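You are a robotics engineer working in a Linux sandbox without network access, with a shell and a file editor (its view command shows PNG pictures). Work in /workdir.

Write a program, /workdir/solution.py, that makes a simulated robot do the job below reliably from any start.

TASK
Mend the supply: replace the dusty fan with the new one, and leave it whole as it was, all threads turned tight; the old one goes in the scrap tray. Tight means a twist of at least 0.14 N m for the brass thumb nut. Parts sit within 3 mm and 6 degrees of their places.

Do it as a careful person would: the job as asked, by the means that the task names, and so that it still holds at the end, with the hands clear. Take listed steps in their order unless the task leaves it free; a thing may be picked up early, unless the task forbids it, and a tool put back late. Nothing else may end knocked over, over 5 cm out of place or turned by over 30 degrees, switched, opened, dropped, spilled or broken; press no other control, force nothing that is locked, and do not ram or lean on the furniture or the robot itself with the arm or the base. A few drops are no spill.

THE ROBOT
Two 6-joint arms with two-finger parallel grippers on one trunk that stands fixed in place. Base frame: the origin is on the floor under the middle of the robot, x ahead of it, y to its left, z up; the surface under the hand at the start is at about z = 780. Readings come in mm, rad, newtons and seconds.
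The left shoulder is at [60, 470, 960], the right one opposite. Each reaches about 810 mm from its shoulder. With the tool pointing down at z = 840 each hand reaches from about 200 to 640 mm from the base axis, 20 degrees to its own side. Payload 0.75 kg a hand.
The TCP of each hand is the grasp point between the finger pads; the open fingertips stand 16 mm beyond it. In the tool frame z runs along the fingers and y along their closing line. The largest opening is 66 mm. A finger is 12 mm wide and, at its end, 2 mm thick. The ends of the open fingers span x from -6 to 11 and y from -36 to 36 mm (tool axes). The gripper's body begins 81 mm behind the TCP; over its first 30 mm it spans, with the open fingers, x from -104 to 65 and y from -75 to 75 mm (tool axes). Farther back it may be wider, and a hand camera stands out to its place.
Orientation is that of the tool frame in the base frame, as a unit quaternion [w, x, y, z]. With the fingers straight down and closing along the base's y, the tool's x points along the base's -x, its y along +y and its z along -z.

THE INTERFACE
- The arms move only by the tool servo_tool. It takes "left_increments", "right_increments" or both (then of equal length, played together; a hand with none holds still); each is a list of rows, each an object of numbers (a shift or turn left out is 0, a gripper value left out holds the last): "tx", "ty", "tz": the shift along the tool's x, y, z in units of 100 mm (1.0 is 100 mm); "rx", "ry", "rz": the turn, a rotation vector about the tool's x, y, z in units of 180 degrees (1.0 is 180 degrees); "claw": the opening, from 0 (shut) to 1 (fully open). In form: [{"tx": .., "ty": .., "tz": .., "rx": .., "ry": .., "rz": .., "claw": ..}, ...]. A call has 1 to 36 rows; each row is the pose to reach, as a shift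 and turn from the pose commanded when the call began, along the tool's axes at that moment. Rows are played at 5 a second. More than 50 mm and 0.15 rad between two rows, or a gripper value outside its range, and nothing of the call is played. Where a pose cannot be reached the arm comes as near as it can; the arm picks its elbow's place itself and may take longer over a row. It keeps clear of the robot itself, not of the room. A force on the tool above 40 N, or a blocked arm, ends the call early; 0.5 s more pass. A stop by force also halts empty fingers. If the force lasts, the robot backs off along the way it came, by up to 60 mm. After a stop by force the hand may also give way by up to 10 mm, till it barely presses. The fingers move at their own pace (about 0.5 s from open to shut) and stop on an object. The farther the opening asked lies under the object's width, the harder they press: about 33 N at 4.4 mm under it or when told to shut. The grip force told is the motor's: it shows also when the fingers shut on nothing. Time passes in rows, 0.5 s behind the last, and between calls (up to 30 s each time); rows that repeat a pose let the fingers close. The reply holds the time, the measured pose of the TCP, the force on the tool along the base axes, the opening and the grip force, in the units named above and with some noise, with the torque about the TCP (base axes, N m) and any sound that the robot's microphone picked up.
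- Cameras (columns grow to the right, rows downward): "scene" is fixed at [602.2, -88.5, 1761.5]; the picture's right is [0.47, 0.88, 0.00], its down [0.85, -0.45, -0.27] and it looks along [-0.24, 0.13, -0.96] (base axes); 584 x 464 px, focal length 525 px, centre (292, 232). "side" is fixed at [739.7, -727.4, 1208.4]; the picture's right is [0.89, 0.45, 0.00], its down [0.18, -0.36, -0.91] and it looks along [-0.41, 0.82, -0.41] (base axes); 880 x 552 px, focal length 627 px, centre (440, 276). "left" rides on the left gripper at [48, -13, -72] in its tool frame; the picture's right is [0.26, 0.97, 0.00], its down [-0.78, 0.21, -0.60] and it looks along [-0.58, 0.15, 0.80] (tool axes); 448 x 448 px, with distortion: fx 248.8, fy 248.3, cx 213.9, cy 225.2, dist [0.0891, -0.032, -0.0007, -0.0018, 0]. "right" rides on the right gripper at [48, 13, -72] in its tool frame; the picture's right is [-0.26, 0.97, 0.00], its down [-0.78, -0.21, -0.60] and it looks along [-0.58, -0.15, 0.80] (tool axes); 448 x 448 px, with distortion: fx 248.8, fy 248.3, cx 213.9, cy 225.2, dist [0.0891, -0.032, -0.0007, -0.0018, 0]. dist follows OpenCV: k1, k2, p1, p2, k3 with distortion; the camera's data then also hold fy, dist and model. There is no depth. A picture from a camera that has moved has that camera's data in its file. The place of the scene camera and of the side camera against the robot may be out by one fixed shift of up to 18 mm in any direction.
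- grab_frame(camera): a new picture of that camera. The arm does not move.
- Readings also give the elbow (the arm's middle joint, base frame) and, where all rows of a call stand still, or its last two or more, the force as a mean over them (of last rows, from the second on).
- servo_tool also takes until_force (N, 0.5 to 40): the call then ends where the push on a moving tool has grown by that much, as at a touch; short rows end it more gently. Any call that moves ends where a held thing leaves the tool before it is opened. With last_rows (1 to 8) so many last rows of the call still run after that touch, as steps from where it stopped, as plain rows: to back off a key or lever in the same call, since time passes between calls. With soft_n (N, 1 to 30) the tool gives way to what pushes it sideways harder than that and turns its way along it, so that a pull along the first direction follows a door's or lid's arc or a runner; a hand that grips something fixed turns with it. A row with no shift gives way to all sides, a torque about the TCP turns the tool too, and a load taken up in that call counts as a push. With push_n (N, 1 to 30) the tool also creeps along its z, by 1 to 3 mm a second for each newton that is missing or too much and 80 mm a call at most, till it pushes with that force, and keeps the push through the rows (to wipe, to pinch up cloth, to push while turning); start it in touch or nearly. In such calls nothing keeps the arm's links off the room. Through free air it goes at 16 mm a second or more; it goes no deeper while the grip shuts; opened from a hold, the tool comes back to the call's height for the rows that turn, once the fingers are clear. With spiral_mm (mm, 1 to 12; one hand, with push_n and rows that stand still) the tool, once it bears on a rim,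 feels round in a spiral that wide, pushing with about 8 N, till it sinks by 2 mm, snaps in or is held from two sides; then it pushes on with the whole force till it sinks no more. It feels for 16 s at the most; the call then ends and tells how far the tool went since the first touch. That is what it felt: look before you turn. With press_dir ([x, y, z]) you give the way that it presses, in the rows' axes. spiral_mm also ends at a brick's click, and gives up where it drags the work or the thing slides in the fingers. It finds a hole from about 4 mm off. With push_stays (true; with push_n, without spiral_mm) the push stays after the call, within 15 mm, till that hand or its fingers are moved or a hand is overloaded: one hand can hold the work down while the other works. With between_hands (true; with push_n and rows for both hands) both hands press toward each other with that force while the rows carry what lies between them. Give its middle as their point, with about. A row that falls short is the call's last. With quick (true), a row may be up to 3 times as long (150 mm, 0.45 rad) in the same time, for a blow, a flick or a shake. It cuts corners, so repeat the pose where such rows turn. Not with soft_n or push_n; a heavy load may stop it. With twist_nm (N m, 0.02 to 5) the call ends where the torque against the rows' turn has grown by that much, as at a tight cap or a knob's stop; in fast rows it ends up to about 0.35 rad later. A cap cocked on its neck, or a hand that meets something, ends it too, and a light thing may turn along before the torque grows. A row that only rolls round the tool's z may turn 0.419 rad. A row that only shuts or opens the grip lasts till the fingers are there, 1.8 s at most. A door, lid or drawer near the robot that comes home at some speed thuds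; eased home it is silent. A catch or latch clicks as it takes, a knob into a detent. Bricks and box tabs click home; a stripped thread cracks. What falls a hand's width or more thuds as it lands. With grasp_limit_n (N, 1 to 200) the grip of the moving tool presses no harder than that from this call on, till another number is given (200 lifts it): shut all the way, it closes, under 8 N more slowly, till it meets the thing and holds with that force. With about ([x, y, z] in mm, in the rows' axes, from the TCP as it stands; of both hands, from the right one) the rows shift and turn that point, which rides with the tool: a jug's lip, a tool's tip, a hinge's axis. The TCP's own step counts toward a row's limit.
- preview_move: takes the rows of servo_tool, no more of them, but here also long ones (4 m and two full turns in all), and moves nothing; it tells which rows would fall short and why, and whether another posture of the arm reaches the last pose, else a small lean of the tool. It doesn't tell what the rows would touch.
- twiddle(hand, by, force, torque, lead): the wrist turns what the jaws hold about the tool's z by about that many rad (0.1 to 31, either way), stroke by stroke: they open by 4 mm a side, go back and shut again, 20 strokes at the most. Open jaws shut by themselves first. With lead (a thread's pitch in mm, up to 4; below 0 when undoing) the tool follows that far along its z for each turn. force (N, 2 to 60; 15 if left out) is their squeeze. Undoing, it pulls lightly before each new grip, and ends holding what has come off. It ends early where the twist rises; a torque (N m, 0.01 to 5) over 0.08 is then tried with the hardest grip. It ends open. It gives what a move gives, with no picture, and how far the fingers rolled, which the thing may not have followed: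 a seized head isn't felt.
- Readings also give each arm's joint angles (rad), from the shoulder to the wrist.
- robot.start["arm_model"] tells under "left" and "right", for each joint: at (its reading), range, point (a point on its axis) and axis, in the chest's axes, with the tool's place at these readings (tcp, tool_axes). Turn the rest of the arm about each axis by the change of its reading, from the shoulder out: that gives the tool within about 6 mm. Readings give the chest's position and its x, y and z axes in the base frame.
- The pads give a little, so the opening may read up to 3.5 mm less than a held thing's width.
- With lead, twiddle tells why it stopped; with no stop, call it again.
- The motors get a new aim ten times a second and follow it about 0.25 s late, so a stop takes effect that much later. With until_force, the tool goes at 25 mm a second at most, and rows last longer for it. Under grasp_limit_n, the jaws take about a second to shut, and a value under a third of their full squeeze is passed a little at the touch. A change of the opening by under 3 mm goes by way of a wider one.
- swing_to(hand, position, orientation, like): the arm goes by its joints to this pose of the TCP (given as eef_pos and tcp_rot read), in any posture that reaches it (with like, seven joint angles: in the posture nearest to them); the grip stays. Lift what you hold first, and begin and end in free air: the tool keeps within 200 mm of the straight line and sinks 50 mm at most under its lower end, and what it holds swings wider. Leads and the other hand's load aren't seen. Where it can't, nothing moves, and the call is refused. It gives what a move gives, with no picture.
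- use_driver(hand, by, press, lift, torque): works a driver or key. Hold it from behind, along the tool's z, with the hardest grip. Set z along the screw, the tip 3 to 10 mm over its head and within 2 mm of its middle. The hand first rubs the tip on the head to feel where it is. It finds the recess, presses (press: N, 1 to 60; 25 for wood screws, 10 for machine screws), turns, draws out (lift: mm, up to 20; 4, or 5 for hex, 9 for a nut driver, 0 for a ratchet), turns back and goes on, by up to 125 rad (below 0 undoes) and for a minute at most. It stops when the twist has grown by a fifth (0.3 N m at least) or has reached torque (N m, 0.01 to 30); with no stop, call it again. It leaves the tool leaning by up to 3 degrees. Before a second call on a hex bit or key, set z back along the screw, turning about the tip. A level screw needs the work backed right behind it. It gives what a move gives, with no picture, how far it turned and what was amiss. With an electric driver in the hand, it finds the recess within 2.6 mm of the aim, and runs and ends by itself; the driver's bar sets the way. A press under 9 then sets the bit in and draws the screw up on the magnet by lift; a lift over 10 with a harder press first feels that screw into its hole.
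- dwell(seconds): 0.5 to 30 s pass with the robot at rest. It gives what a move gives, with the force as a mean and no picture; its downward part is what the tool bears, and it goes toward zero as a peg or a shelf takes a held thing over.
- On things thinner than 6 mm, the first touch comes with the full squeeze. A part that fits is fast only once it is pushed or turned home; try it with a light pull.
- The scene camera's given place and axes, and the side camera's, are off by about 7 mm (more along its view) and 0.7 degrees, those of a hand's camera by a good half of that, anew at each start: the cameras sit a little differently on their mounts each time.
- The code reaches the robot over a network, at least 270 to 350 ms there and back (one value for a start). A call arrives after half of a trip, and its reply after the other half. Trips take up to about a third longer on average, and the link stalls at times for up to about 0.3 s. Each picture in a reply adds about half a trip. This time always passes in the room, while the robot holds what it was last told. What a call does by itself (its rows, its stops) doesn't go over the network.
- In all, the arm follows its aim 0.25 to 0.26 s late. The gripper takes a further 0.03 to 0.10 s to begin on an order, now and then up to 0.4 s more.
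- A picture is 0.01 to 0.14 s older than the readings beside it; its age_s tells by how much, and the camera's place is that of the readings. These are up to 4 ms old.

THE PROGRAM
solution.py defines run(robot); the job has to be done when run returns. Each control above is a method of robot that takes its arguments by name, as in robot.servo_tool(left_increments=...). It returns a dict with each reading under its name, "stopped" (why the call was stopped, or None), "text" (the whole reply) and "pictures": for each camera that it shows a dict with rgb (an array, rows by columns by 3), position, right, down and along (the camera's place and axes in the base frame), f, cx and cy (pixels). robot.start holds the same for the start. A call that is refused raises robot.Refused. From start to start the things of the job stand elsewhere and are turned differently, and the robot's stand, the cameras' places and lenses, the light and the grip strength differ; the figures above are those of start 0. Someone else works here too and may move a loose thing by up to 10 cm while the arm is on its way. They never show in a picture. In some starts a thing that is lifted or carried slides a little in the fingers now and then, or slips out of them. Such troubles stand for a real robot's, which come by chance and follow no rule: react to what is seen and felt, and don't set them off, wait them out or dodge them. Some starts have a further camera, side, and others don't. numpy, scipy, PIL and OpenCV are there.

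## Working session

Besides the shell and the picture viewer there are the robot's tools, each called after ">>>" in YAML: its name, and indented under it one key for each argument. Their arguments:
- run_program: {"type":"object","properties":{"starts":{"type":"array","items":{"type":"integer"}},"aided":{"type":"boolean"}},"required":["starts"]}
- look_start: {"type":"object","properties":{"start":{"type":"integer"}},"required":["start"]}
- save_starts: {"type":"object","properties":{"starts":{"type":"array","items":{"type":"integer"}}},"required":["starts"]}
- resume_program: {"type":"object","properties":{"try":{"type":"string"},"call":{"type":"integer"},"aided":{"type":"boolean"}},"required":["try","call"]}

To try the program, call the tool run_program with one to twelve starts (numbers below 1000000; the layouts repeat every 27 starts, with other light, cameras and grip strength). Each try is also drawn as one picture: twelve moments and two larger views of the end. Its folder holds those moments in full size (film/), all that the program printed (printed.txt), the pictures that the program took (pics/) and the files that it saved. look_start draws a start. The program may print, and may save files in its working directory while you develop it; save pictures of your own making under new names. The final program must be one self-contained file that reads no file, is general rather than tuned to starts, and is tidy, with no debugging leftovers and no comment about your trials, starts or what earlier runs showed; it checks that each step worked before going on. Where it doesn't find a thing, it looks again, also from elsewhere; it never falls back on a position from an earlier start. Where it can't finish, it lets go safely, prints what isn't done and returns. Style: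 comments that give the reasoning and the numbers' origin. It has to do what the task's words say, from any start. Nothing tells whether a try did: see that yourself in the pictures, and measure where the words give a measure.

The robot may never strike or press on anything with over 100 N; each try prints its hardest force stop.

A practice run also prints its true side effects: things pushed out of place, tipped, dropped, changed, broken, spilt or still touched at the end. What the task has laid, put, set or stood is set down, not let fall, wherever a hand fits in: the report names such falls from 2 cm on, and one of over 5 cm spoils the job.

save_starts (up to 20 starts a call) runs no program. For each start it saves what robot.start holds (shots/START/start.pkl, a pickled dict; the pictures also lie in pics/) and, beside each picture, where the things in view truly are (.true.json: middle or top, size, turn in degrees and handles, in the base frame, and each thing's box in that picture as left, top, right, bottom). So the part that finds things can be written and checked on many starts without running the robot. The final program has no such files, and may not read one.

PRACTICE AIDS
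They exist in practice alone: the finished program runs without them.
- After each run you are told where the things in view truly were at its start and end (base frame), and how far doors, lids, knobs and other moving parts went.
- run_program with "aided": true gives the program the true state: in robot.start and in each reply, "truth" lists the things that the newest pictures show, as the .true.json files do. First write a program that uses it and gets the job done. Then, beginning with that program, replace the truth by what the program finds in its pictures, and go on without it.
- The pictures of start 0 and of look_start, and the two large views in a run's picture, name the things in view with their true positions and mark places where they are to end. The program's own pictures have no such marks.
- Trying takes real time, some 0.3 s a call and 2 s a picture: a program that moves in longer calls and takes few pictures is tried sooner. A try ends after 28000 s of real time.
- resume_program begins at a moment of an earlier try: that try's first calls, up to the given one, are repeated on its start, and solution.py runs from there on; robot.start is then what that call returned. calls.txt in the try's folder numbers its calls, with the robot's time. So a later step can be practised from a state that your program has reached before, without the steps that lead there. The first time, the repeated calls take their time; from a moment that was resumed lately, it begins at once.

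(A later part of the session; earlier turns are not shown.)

>>> run_program:
  starts: [162,163,164,167,168,169,170,171,172,173,192,193]
  aided: false

```text
start 162: the program ran to its end; ended at 908 s after 483 calls; force stops 0; side effects: none; picture: runs/030_start162/film.png
truly, at the start (base frame, mm): power supply middle [368.0, -54.0, 822.0], turned -134.0 degrees; new fan middle [567.0, 233.0, 790.0], turned -159.0 degrees; fan guard middle [351.0, -71.0, 853.0], turned -134.0 degrees; brass thumb nut middle [350.0, -43.0, 864.0], turned -134.0 degrees; brass thumb nut middle [351.0, -100.0, 864.0], turned -134.0 degrees; dusty fan middle [351.0, -71.0, 840.0], turned -134.0 degrees; scrap top [492.0, -252.0, 784.0], turned -71.0 degrees; scrap tray middle [492.0, -252.0, 794.0], turned -71.0 degrees
truly, at the end (base frame, mm): power supply middle [362.0, -58.0, 822.0], turned -132.0 degrees; new fan middle [345.0, -77.0, 840.0], turned -132.0 degrees; fan guard middle [344.0, -76.0, 853.0], turned -132.0 degrees; brass thumb nut middle [344.0, -48.0, 864.0], turned -179.0 degrees; brass thumb nut middle [347.0, -105.0, 864.0], turned 66.0 degrees; dusty fan middle [491.0, -255.0, 794.0], turned 109.0 degrees; scrap top [492.0, -252.0, 784.0], turned -71.0 degrees; scrap tray middle [492.0, -252.0, 794.0], turned -71.0 degrees
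truly, parts that move: test key slides from 0 (shut) to 2 (open) mm: -0 at the start, -0 to -0 on the way, -0 at the end; node 4 power button slides from 0 (shut) to 1 (open) mm: -0 at the start, -0 to -0 on the way, -0 at the end
The supply is mended.

start 163: the program ran to its end; ended at 1202 s after 653 calls; force stops 0; side effects: none; picture: runs/030_start163/film.png
truly, at the start (base frame, mm): power supply middle [464.0, -31.0, 822.0], turned -135.0 degrees; new fan middle [420.0, 131.0, 790.0], turned 144.0 degrees; fan guard middle [446.0, -49.0, 853.0], turned -135.0 degrees; brass thumb nut middle [446.0, -20.0, 864.0], turned -135.0 degrees; brass thumb nut middle [446.0, -77.0, 864.0], turned -135.0 degrees; dusty fan middle [446.0, -49.0, 840.0], turned -135.0 degrees; scrap top [370.0, -222.0, 784.0], turned -57.0 degrees; scrap tray middle [370.0, -222.0, 794.0], turned -57.0 degrees
truly, at the end (base frame, mm): power supply middle [458.0, -43.0, 822.0], turned -135.0 degrees; new fan middle [440.0, -61.0, 840.0], turned -135.0 degrees; fan guard middle [440.0, -61.0, 853.0], turned -135.0 degrees; brass thumb nut middle [441.0, -32.0, 864.0], turned 66.0 degrees; brass thumb nut middle [441.0, -89.0, 864.0], turned 40.0 degrees; dusty fan middle [367.0, -223.0, 794.0], turned -147.0 degrees; scrap top [370.0, -222.0, 784.0], turned -57.0 degrees; scrap tray middle [370.0, -222.0, 794.0], turned -57.0 degrees
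truly, parts that move: test key slides from 0 (shut) to 2 (open) mm: -0 at the start, -0 to -0 on the way, -0 at the end
The supply is mended.

start 164: the program ran to its end; ended at 976 s after 503 calls; force stops 0; side effects: none; picture: runs/030_start164/film.png
truly, at the start (base frame, mm): power supply middle [441.0, 145.0, 822.0], turned -108.0 degrees; new fan middle [601.0, 99.0, 790.0], turned 79.0 degrees; fan guard middle [433.0, 121.0, 853.0], turned -108.0 degrees; brass thumb nut middle [420.0, 146.0, 864.0], turned -108.0 degrees; brass thumb nut middle [446.0, 96.0, 864.0], turned -108.0 degrees; dusty fan middle [433.0, 121.0, 840.0], turned -108.0 degrees; scrap top [513.0, -25.0, 784.0], turned -89.0 degrees; scrap tray middle [513.0, -25.0, 794.0], turned -89.0 degrees
truly, at the end (base frame, mm): power supply middle [436.0, 146.0, 822.0], turned -111.0 degrees; new fan middle [427.0, 123.0, 840.0], turned -111.0 degrees; fan guard middle [427.0, 122.0, 853.0], turned -111.0 degrees; brass thumb nut middle [416.0, 148.0, 864.0], turned 96.0 degrees; brass thumb nut middle [439.0, 96.0, 864.0], turned 20.0 degrees; dusty fan middle [509.0, -25.0, 794.0], turned -134.0 degrees; scrap top [513.0, -25.0, 784.0], turned -89.0 degrees
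truly, parts that move: test key slides from 0 (shut) to 2 (open) mm: -0 at the start, -0 to -0 on the way, -0 at the end
The supply is mended.

start 167: the program ran to its end; ended at 1052 s after 574 calls; force stops 0; side effects: none; picture: runs/030_start167/film.png
truly, at the start (base frame, mm): power supply middle [460.0, -15.0, 822.0], turned -110.0 degrees; new fan middle [452.0, 153.0, 790.0], turned 128.0 degrees; fan guard middle [452.0, -39.0, 853.0], turned -110.0 degrees; brass thumb nut middle [440.0, -13.0, 864.0], turned -110.0 degrees; brass thumb nut middle [464.0, -64.0, 864.0], turned -110.0 degrees; dusty fan middle [452.0, -39.0, 840.0], turned -110.0 degrees; scrap top [488.0, -216.0, 784.0], turned -107.0 degrees; scrap tray middle [488.0, -216.0, 794.0], turned -107.0 degrees
truly, at the end (base frame, mm): power supply middle [450.0, -23.0, 822.0], turned -109.0 degrees; new fan middle [442.0, -46.0, 840.0], turned -109.0 degrees; fan guard middle [442.0, -47.0, 853.0], turned -109.0 degrees; brass thumb nut middle [429.0, -21.0, 864.0], turned -65.0 degrees; brass thumb nut middle [454.0, -72.0, 864.0], turned -174.0 degrees; dusty fan middle [489.0, -215.0, 794.0], turned 73.0 degrees; scrap top [488.0, -216.0, 784.0], turned -107.0 degrees; scrap tray middle [488.0, -216.0, 794.0], turned -107.0 degrees
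truly, parts that move: test key slides from 0 (shut) to 2 (open) mm: -0 at the start, -0 to -0 on the way, -0 at the end
Trouble at 'mount the guard': the guard is not to be seen.
The supply is mended.

start 168: the program ran to its end; ended at 1092 s after 535 calls; force stops 0; side effects: none; picture: runs/030_start168/film.png
truly, at the start (base frame, mm): power supply middle [383.0, 95.0, 822.0], turned -71.0 degrees; new fan middle [511.0, 208.0, 790.0], turned -1.0 degrees; fan guard middle [391.0, 71.0, 853.0], turned -71.0 degrees; brass thumb nut middle [366.0, 83.0, 864.0], turned -71.0 degrees; brass thumb nut middle [417.0, 59.0, 864.0], turned -71.0 degrees; dusty fan middle [391.0, 71.0, 840.0], turned -71.0 degrees; scrap top [541.0, -140.0, 784.0], turned 26.0 degrees; scrap tray middle [541.0, -140.0, 794.0], turned 26.0 degrees
truly, at the end (base frame, mm): power supply middle [376.0, 96.0, 822.0], turned -77.0 degrees; new fan middle [380.0, 71.0, 840.0], turned -77.0 degrees; fan guard middle [380.0, 72.0, 853.0], turned -77.0 degrees; brass thumb nut middle [357.0, 86.0, 864.0], turned 54.0 degrees; brass thumb nut middle [405.0, 57.0, 864.0], turned 42.0 degrees; dusty fan middle [542.0, -141.0, 794.0], turned -155.0 degrees; scrap top [541.0, -140.0, 784.0], turned 26.0 degrees; scrap tray middle [541.0, -140.0, 794.0], turned 26.0 degrees
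truly, parts that move: node 4 power button slides from 0 (shut) to 1 (open) mm: -0 at the start, -0 to -0 on the way, -0 at the end
The supply is mended.

start 169: the program ran to its end; ended at 654 s after 313 calls; force stops 0; side effects: none; picture: runs/030_start169/film.png
truly, at the start (base frame, mm): power supply middle [433.0, 80.0, 822.0], turned -95.0 degrees; new fan middle [541.0, 27.0, 790.0], turned 2.0 degrees; fan guard middle [431.0, 55.0, 853.0], turned -95.0 degrees; brass thumb nut middle [413.0, 77.0, 864.0], turned -95.0 degrees; brass thumb nut middle [449.0, 33.0, 864.0], turned -95.0 degrees; dusty fan middle [431.0, 55.0, 840.0], turned -95.0 degrees; scrap top [515.0, -147.0, 784.0], turned -107.0 degrees; scrap tray middle [515.0, -147.0, 794.0], turned -107.0 degrees
truly, at the end (base frame, mm): power supply middle [411.0, 101.0, 822.0], turned -97.0 degrees; new fan middle [595.0, -36.0, 790.0], turned -1.0 degrees; fan guard middle [534.0, 218.0, 783.0], turned -97.0 degrees; brass thumb nut middle [343.0, 243.0, 787.0], turned -26.0 degrees; brass thumb nut middle [301.0, 171.0, 787.0], turned -32.0 degrees; dusty fan middle [513.0, -150.0, 794.0], turned 72.0 degrees; scrap top [515.0, -147.0, 784.0], turned -107.0 degrees; scrap tray middle [515.0, -147.0, 794.0], turned -107.0 degrees
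truly, parts that move: test key slides from 0 (shut) to 2 (open) mm: -0 at the start, -0 to -0 on the way, -0 at the end
Trouble at 'mount the new fan': the new fan is not to be seen.
Trouble at 'mount the new fan': no hand can get at the new fan.
Trouble at 'mount the new fan': no hand can get at the new fan.
Trouble at 'mount the new fan': no hand can get at the new fan.
Trouble at 'mount the new fan': no hand can get at the new fan.
Trouble at 'mount the new fan': no hand can get at the new fan.
Trouble at 'mount the new fan': no hand can get at the new fan.
Not done: mount the new fan, mount the guard, put on the near nut, put on the far nut, tighten the far nut, tighten the near nut, put the supply back in its place.

start 170: the program ran to its end; ended at 1075 s after 545 calls; force stops 0; side effects: none; picture: runs/030_start170/film.png
truly, at the start (base frame, mm): power supply middle [476.0, -70.0, 822.0], turned -112.0 degrees; new fan middle [541.0, 159.0, 790.0], turned -41.0 degrees; fan guard middle [467.0, -93.0, 853.0], turned -112.0 degrees; brass thumb nut middle [456.0, -67.0, 864.0], turned -112.0 degrees; brass thumb nut middle [478.0, -119.0, 864.0], turned -112.0 degrees; dusty fan middle [467.0, -93.0, 840.0], turned -112.0 degrees; scrap top [504.0, -255.0, 784.0], turned -73.0 degrees; scrap tray middle [504.0, -255.0, 794.0], turned -73.0 degrees
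truly, at the end (base frame, mm): power supply middle [465.0, -81.0, 822.0], turned -112.0 degrees; new fan middle [454.0, -104.0, 840.0], turned -113.0 degrees; fan guard middle [454.0, -104.0, 853.0], turned -113.0 degrees; brass thumb nut middle [444.0, -78.0, 864.0], turned 98.0 degrees; brass thumb nut middle [466.0, -130.0, 864.0], turned 105.0 degrees; dusty fan middle [502.0, -255.0, 794.0], turned -163.0 degrees; scrap top [504.0, -255.0, 784.0], turned -73.0 degrees; scrap tray middle [504.0, -255.0, 794.0], turned -73.0 degrees
truly, parts that move: test key slides from 0 (shut) to 2 (open) mm: -0 at the start, -0 to -0 on the way, -0 at the end; node 4 power button slides from 0 (shut) to 1 (open) mm: -0 at the start, -0 to -0 on the way, -0 at the end
Trouble at 'mount the guard': the guard is not to be seen.
The supply is mended.

start 171: the program ran to its end; ended at 1177 s after 601 calls; force stops 0; side effects: none; picture: runs/030_start171/film.png
truly, at the start (base frame, mm): power supply middle [422.0, 132.0, 822.0], turned -102.0 degrees; new fan middle [536.0, -27.0, 790.0], turned -114.0 degrees; fan guard middle [416.0, 107.0, 853.0], turned -102.0 degrees; brass thumb nut middle [401.0, 131.0, 864.0], turned -102.0 degrees; brass thumb nut middle [432.0, 83.0, 864.0], turned -102.0 degrees; dusty fan middle [416.0, 107.0, 840.0], turned -102.0 degrees; scrap top [405.0, -165.0, 784.0], turned -57.0 degrees; scrap tray middle [405.0, -165.0, 794.0], turned -57.0 degrees
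truly, at the end (base frame, mm): power supply middle [414.0, 130.0, 822.0], turned -108.0 degrees; new fan middle [406.0, 106.0, 840.0], turned -108.0 degrees; fan guard middle [405.0, 106.0, 853.0], turned -108.0 degrees; brass thumb nut middle [393.0, 132.0, 864.0], turned 66.0 degrees; brass thumb nut middle [419.0, 81.0, 864.0], turned -64.0 degrees; dusty fan middle [406.0, -170.0, 794.0], turned 123.0 degrees; scrap top [405.0, -165.0, 784.0], turned -57.0 degrees; scrap tray middle [405.0, -165.0, 794.0], turned -57.0 degrees
The supply is mended.

start 172: the program ran to its end; ended at 922 s after 507 calls; force stops 0; side effects: none; picture: runs/030_start172/film.png
truly, at the start (base frame, mm): power supply middle [349.0, -3.0, 822.0], turned -119.0 degrees; new fan middle [474.0, 136.0, 790.0], turned -46.0 degrees; fan guard middle [337.0, -25.0, 853.0], turned -119.0 degrees; brass thumb nut middle [329.0, 2.0, 864.0], turned -119.0 degrees; brass thumb nut middle [345.0, -52.0, 864.0], turned -119.0 degrees; dusty fan middle [337.0, -25.0, 840.0], turned -119.0 degrees; scrap top [375.0, -220.0, 784.0], turned -96.0 degrees; scrap tray middle [375.0, -220.0, 794.0], turned -96.0 degrees
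truly, at the end (base frame, mm): power supply middle [341.0, -8.0, 822.0], turned -113.0 degrees; new fan middle [332.0, -30.0, 840.0], turned -113.0 degrees; fan guard middle [332.0, -31.0, 853.0], turned -113.0 degrees; brass thumb nut middle [321.0, -4.0, 864.0], turned 4.0 degrees; brass thumb nut middle [342.0, -57.0, 864.0], turned -158.0 degrees; dusty fan middle [374.0, -219.0, 794.0], turned 84.0 degrees; scrap top [375.0, -220.0, 784.0], turned -96.0 degrees; scrap tray middle [375.0, -220.0, 794.0], turned -96.0 degrees
truly, parts that move: test key slides from 0 (shut) to 2 (open) mm: -0 at the start, -0 to -0 on the way, -0 at the end
The supply is mended.

start 173: the program ran to its end; ended at 911 s after 491 calls; force stops 0; side effects: none; picture: runs/030_start173/film.png
truly, at the start (base frame, mm): power supply middle [396.0, -65.0, 822.0], turned -63.0 degrees; new fan middle [527.0, 63.0, 790.0], turned 103.0 degrees; fan guard middle [408.0, -87.0, 853.0], turned -63.0 degrees; brass thumb nut middle [381.0, -78.0, 864.0], turned -63.0 degrees; brass thumb nut middle [434.0, -96.0, 864.0], turned -63.0 degrees; dusty fan middle [408.0, -87.0, 840.0], turned -63.0 degrees; scrap top [376.0, -247.0, 784.0], turned -89.0 degrees; scrap tray middle [376.0, -247.0, 794.0], turned -89.0 degrees
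truly, at the end (base frame, mm): power supply middle [393.0, -68.0, 822.0], turned -66.0 degrees; new fan middle [404.0, -92.0, 840.0], turned -66.0 degrees; fan guard middle [404.0, -90.0, 853.0], turned -66.0 degrees; brass thumb nut middle [377.0, -81.0, 864.0], turned 150.0 degrees; brass thumb nut middle [430.0, -101.0, 864.0], turned -37.0 degrees; dusty fan middle [376.0, -247.0, 794.0], turned 92.0 degrees; scrap top [376.0, -247.0, 784.0], turned -89.0 degrees; scrap tray middle [376.0, -247.0, 794.0], turned -89.0 degrees
truly, parts that move: test key slides from 0 (shut) to 2 (open) mm: -0 at the start, -0 to -0 on the way, -0 at the end
The supply is mended.

start 192: the program ran to its end; ended at 1150 s after 613 calls; force stops 0; side effects: none; picture: runs/030_start192/film.png
truly, at the start (base frame, mm): power supply middle [493.0, 83.0, 822.0], turned -131.0 degrees; new fan middle [662.0, 143.0, 790.0], turned -126.0 degrees; fan guard middle [476.0, 64.0, 853.0], turned -131.0 degrees; brass thumb nut middle [475.0, 92.0, 864.0], turned -131.0 degrees; brass thumb nut middle [478.0, 36.0, 864.0], turned -131.0 degrees; dusty fan middle [476.0, 64.0, 840.0], turned -131.0 degrees; scrap top [549.0, -157.0, 784.0], turned -115.0 degrees; scrap tray middle [549.0, -157.0, 794.0], turned -115.0 degrees
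truly, at the end (base frame, mm): power supply middle [478.0, 86.0, 822.0], turned -132.0 degrees; new fan middle [461.0, 67.0, 840.0], turned -132.0 degrees; fan guard middle [461.0, 67.0, 853.0], turned -132.0 degrees; brass thumb nut middle [460.0, 96.0, 864.0], turned 81.0 degrees; brass thumb nut middle [463.0, 39.0, 864.0], turned -88.0 degrees; dusty fan middle [541.0, -155.0, 794.0], turned 65.0 degrees; scrap top [549.0, -157.0, 784.0], turned -115.0 degrees; scrap tray middle [549.0, -157.0, 794.0], turned -115.0 degrees
truly, parts that move: test key slides from 0 (shut) to 2 (open) mm: -0 at the start, -0 to -0 on the way, -0 at the end
The supply is mended.

start 193: the program ran to its end; ended at 1033 s after 563 calls; force stops 0; side effects: none; picture: runs/030_start193/film.png
truly, at the start (base frame, mm): power supply middle [392.0, -16.0, 822.0], turned -114.0 degrees; new fan middle [614.0, 200.0, 790.0], turned -148.0 degrees; fan guard middle [382.0, -38.0, 853.0], turned -114.0 degrees; brass thumb nut middle [372.0, -12.0, 864.0], turned -114.0 degrees; brass thumb nut middle [391.0, -65.0, 864.0], turned -114.0 degrees; dusty fan middle [382.0, -38.0, 840.0], turned -114.0 degrees; scrap top [569.0, -55.0, 784.0], turned 150.0 degrees; scrap tray middle [569.0, -55.0, 794.0], turned 150.0 degrees
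truly, at the end (base frame, mm): power supply middle [388.0, -32.0, 822.0], turned -120.0 degrees; new fan middle [375.0, -54.0, 840.0], turned -120.0 degrees; fan guard middle [375.0, -54.0, 853.0], turned -120.0 degrees; brass thumb nut middle [368.0, -27.0, 864.0], turned 110.0 degrees; brass thumb nut middle [383.0, -81.0, 864.0], turned 105.0 degrees; dusty fan middle [569.0, -45.0, 794.0], turned -51.0 degrees; scrap top [569.0, -55.0, 784.0], turned 150.0 degrees
truly, parts that move: test key slides from 0 (shut) to 2 (open) mm: -0 at the start, -0 to -0 on the way, -0 at the end
The supply is mended.
```

```bash
cd /workdir && cat src/a_head.py src/h_bench.py
```

```text
"""Mends the supply: takes off both thumb nuts, the guard and the dusty fan, lays that fan in the
scrap tray, puts on the new fan, the guard and the nuts, and tightens the nuts.

The arms are soft, and their readings are out by some mm and degrees, while a part goes on the
studs only from about 1 mm off.  So nothing is done by the readings alone.  The scene camera only
tells where to point a hand camera.  That one shows the thing and the fingers in one picture, and
every grasp and every fit is steered by it.  Things are found by fitting their edges to a picture.

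What is left to do is worked out anew from the supply's state after each step (Job.to_do).  A step
that fails its check raises Trouble; the hands are then cleared, whatever was lost is looked for,
and the list is taken up again.

Lengths are in mm, and angles in rad unless degrees are named.  The robot's figures come from its
description; the things' sizes and colours, and the joints' friction, are measured.
"""

import collections
import contextlib
import itertools

import cv2
import numpy as np
from scipy.spatial.transform import Rotation


# ---------------------------------------------------------------------------------------------
# Rigid motions.  Poses are 4 x 4 matrices.
# ---------------------------------------------------------------------------------------------

def pose(R=None, p=(0, 0, 0)):
    T = np.eye(4)
    if R is not None:
        T[:3, :3] = R
    T[:3, 3] = p
    return T


def shift(x, y, z):
    return pose(None, (x, y, z))


def rot(vector):
    return cv2.Rodrigues(np.asarray(vector, float))[0]


def rotvec(R):
    return Rotation.from_matrix(R[:3, :3]).as_rotvec()


def flat(x, y, z, yaw):
    """Pose of a thing that lies level, turned by yaw (rad) about the vertical."""
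    return pose(rot((0, 0, yaw)), (x, y, z))


def inv(T):
    return pose(T[:3, :3].T, -T[:3, :3].T @ T[:3, 3])


def apply(T, points):
    return np.asarray(points, float) @ T[:3, :3].T + T[:3, 3]


def small(T):
    """The six numbers (shift, rotation vector) of a pose."""
    return np.concatenate([T[:3, 3], rotvec(T)])


def from_small(v):
    return pose(rot(v[3:]), v[:3])


def difference(A, B):
    """From pose B to pose A: the shift and the rotation vector, in the axes that they are given in."""
    return np.concatenate([A[:3, 3] - B[:3, 3], rotvec(A[:3, :3] @ B[:3, :3].T)])


def moved(T, d):
    """The pose that lies by the difference d from T."""
    return pose(rot(d[3:]) @ T[:3, :3], T[:3, 3] + d[:3])


def yaw_of(T):
    return np.arctan2(T[1, 0], T[0, 0])


def tilt_of(T):
    """Angle (degrees) between a pose's z and the z of the frame that it is given in."""
    return np.degrees(np.arccos(np.clip(T[2, 2], -1, 1)))


def wrap(angle, period=2 * np.pi):
    return (angle + period / 2) % period - period / 2


def norm(v):
    return float(np.linalg.norm(v))


def unit(v):
    v = np.asarray(v, float)
    return v / np.maximum(np.linalg.norm(v, axis=-1, keepdims=True), 1e-9)


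# ---------------------------------------------------------------------------------------------
# What lies where, and how a part can be taken from one place to another
# ---------------------------------------------------------------------------------------------

PADS = np.array([1.0, 0.0, 10.0])       # the middle of where the fingers grip, in the tool's frame
QUARTERS = np.arange(4) * np.pi / 2
ACROSS = QUARTERS[1::2]                 # the hand's turns in which the jaws close along the lid's length


def grasp(kind, yaw, lean=0.0):
    """The tool's pose in a part's frame.  Leaning about the closing line keeps the pads flat on it."""
    return flat(0, 0, kind.pads, yaw) @ DOWN @ pose(rot((0, np.radians(lean), 0))) @ shift(*-PADS)


def hand_points(side, gap):
    """Points on the gripper's body, by its described span, on its camera and, if a gap is given, on
    the fingers."""
    rail = lattice(np.linspace(-30, 30, 5), np.linspace(-75, 75, 9), [-74, -111])
    housing = lattice(np.linspace(-104, -45, 4), [-25, 0, 25], [-86, -111])
    points = [rail, housing, apply(nominal_mount(side), lattice([-12, 12], [-12, 12], [2, -20]))]
    for solid in finger_solids(gap) if gap else ():
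        points += [solid[:8:2] + t * (solid[8::2] - solid[:8:2]) for t in np.linspace(0, 1.2, 7)]
    return np.vstack(points)


def roll_at(arm, T):
    """The angle of the arm's last joint with the tool at T."""
    q = arm.chain.inverse(arm.as_read(arm.leaned(T)), arm.chain.facing(T))
    return np.inf if q is None else wrap(q[5])


# A way to take a part and, once that is known, where to put it.  A degree of lean is the unit of cost.
Route = collections.namedtuple("Route", "arm grasp goal cost")


class Part:
    def __init__(self, kind, place=None):
        self.kind = kind
        self.place = place      # where it was last seen lying; None while it is mounted or held


class Bench:
    """The things of the job, and the table that they stand on."""

    def __init__(self):
        self.supply, self.tray, self.new_fan = Supply(), Part(TRAY), Part(NEW_FAN)
        self.old_fan, self.guard = Part(OLD_FAN), Part(GUARD)
        self.nuts = [Part(NUT) for _ in STUDS]
        self.bare = None                # as bare_table gives it
        self.offset = np.zeros(3)       # from the scene camera's places to the hand camera's

    def loose(self, but=()):
        return [part for part in [self.tray, self.new_fan, self.old_fan, self.guard] + self.nuts
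                if part.place is not None and part not in but]

    def keep_off(self, place):
        """Takes a spot of a fan's size off the bare table."""
        x, y = place[:2, 3] - self.offset[:2]
        self.bare = np.minimum(self.bare, np.hypot(MAP_X - x, MAP_Y - y) - 30)

    def in_tray(self, part):
        """A fan's middle cannot be nearer than 20 mm to the tray's rim, unless it lies on it."""
        if part.place is None:
            return False
        x, y, z = (inv(self.tray.place) @ part.place)[:3, 3]
        return within(x, y, *(TRAY.half - 20)) and z < 15

    def room(self, points, but, floor=TABLE_Z):
        """The least distance from some points to the things that rise above a floor."""
        lid, nuts = self.supply.place, self.supply.nuts
        boxes = [(lid, LID_HALF, 0), (lid @ shift(*SEAT), HALF, self.supply.height)]
        boxes += [(lid @ shift(*stud), *((NUT_RADIUS, 45) if i in nuts else (4, STUD_HEIGHT)))
                  for i, stud in enumerate(STUDS)]
        boxes += [(part.place, part.kind.half, part.kind.height) for part in self.loose(but)]
        least = np.full(len(points), np.inf)
        for place, half, top in boxes:
            if place[2, 3] + top > floor + 1:
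                local = apply(inv(place), points)
                outside = np.maximum(np.column_stack([np.abs(local[:, :2]) - half, local[:, 2] - top]), 0)
                least = np.minimum(least, np.linalg.norm(outside, axis=1))
        return least

    def clearance(self, arm, part, place, G, on_table=True):
        """The room (mm) round a hand that has a part at this place by the grasp G; 0 if it cannot
        stand there or cannot rise from there.  The margins allow for the readings' errors."""
        T = place @ G
        if (min(arm.chain.slack(arm.as_read(shift(0, 0, z) @ T)) for z in (0, 30)) < LEAST_SLACK + 6
                or abs(roll_at(arm, T)) > MOST_ROLL - 0.2):
            return 0
        body = apply(T, hand_points(arm.side, None))
        points = apply(T, hand_points(arm.side, part.kind.opening)) if on_table else body
        return min(body[:, 2].min() - TABLE_Z - 6, self.room(points, [part], place[2, 3]).min())

    def takes(self, part, place, arms, most_lean, quarters=QUARTERS, offsets=(0,)):
        """The ways to take a part that lies at this place, leaning by up to so many degrees, and
        with the pads so many mm off its middle.  Leaning, a long roll, under 14 mm of room and a
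        nearly stretched arm each make the hand less exact, and cost for it."""
        leans = np.arange(-most_lean, most_lean + 1, 4)
        for arm, lean, yaw, offset in itertools.product(arms, leans, quarters, offsets):
            G = grasp(part.kind, yaw, lean) @ shift(offset, 0, 0)
            room = self.clearance(arm, part, place, G)
            if room > 3:
                roll, slack = roll_at(arm, place @ G), arm.chain.slack(arm.as_read(place @ G))
                yield Route(arm, G, None, abs(lean) + abs(offset) + (abs(roll) + abs(roll - arm.joints[5])) / 2
                            + 3 * max(14 - room, 0) + 0.5 * max(32 - slack, 0))

    def cheapest(self, part, takes, goals, costs, on_table=True, accept=lambda goal: True):
        """Of the ways to take a part and the goals for it, the pair that costs least; or None.
        Testing a pair takes time, so goals that are plainly out of reach are sorted out first."""
        order, options = np.argsort(costs), []
        for arm, G, _, cost in takes:
            wrists = goals[order, :3, :3] @ arm.chain.wrist(G) + goals[order, :3, 3] + (0, 0, 30)
            near = np.linalg.norm(wrists - arm.chain.shoulder, axis=1) < arm.chain.span - 2 * LEAST_SLACK
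            options += [Route(arm, G, goals[i], cost + costs[i]) for i in order[near][:200]]
        for route in sorted(options, key=lambda route: route.cost)[:1500]:
            if self.clearance(route.arm, part, route.goal, route.grasp, on_table) > 9 and accept(route.goal):
                return route
        return None

    def onto_table(self, part, source, takes, taker, quarters=QUARTERS):
        """A route to a free place where the arm called taker can take the part again, or else as
        far towards that arm as may be.

        Free means 28 mm round the part, for a finger and the map's error.  Best is a place with
        55 mm round it, well within the taker's reach, and near to where the part comes from."""
        free = self.bare[::4, ::4] > part.kind.half[0] + 20
        points = np.column_stack([MAP_X[::4, ::4][free], MAP_Y[::4, ::4][free], np.full(free.sum(), TABLE_Z)])
        points += self.offset
        room = np.minimum(self.room(points, [part]), self.bare[::4, ::4][free] + 10) - part.kind.half[0]
        points, room = points[room > 28], room[room > 28]
        wrists = points + (0, 0, taker.chain.hand_length + 60)
        slack = taker.chain.span - np.linalg.norm(wrists - taker.chain.shoulder, axis=1)
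        costs = (0.7 * np.maximum(45 - slack, 0) + 20 * (slack < 20) + 0.5 * np.maximum(slack - 250, 0)
                 + 0.3 * np.maximum(55 - room, 0) + 0.03 * np.linalg.norm(points - source[:3, 3], axis=1))
        if part not in (self.old_fan, self.new_fan):
            # Nuts and guard keep out of the fans' way: the strip that both arms reach, and the
            # room for a leaning hand.
            costs += 0.1 * np.maximum(130 - np.abs(points[:, 1]), 0)
            for other in self.loose([self.guard] + self.nuts):
                costs += 0.1 * np.maximum(170 - np.linalg.norm(points - other.place[:3, 3], axis=1), 0)
        turns = np.radians([0, 45, -45, 90, -90, 135, -135, 180])
        goals = np.repeat([[flat(0, 0, 0, yaw_of(source) + turn) for turn in turns]], len(points), 0)
        goals[..., :3, 3] = points[:, None]
        costs = costs[:, None] + np.abs(turns)

        def accept(goal):
            """The taker stands upright there or, if it is too far for that, leans 32 degrees at most."""
            far = taker.chain.slack(goal @ shift(0, 0, 60) @ DOWN) < 20
            return any(take.cost < (45 if far else 5) for take in self.takes(part, goal, [taker], 32 * far, quarters))
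        arguments = (part, list(takes), goals.reshape(-1, 4, 4), costs.ravel())
        return self.cheapest(*arguments, accept=accept) or self.cheapest(*arguments)

    def into_tray(self, takes):
        """A route for the old fan; it lies square in the tray's middle if that can be reached, and
        else turned or a little off, which still leaves the fingers room to open."""
        places = list(itertools.product([0, 10, -10], [0, 6, -6], np.radians(np.arange(0, 360, 22.5))))
        goals = np.array([self.tray.place @ flat(x, y, TRAY_FLOOR, turn) for x, y, turn in places])
        costs = np.array([0.6 * np.hypot(x, y) + 3 * abs(wrap(turn, np.pi / 2)) for x, y, turn in places])
        return self.cheapest(self.old_fan, takes, goals, costs, on_table=False)

    def onto_supply(self, part, takes, point):
        """A route on to the studs, or None.  A nut can go on in any turn, the others in one only."""
        goal = self.supply.place @ shift(point[0], point[1], STUD_HEIGHT)
        routes = [take._replace(goal=goal) for take in takes if part.kind.round
                  or (take.arm.chain.slack(take.arm.as_read(goal @ take.grasp)) > 0
                      and abs(roll_at(take.arm, goal @ take.grasp)) < MOST_ROLL - 0.2)]
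        return min(routes, key=lambda route: route.cost, default=None)
```

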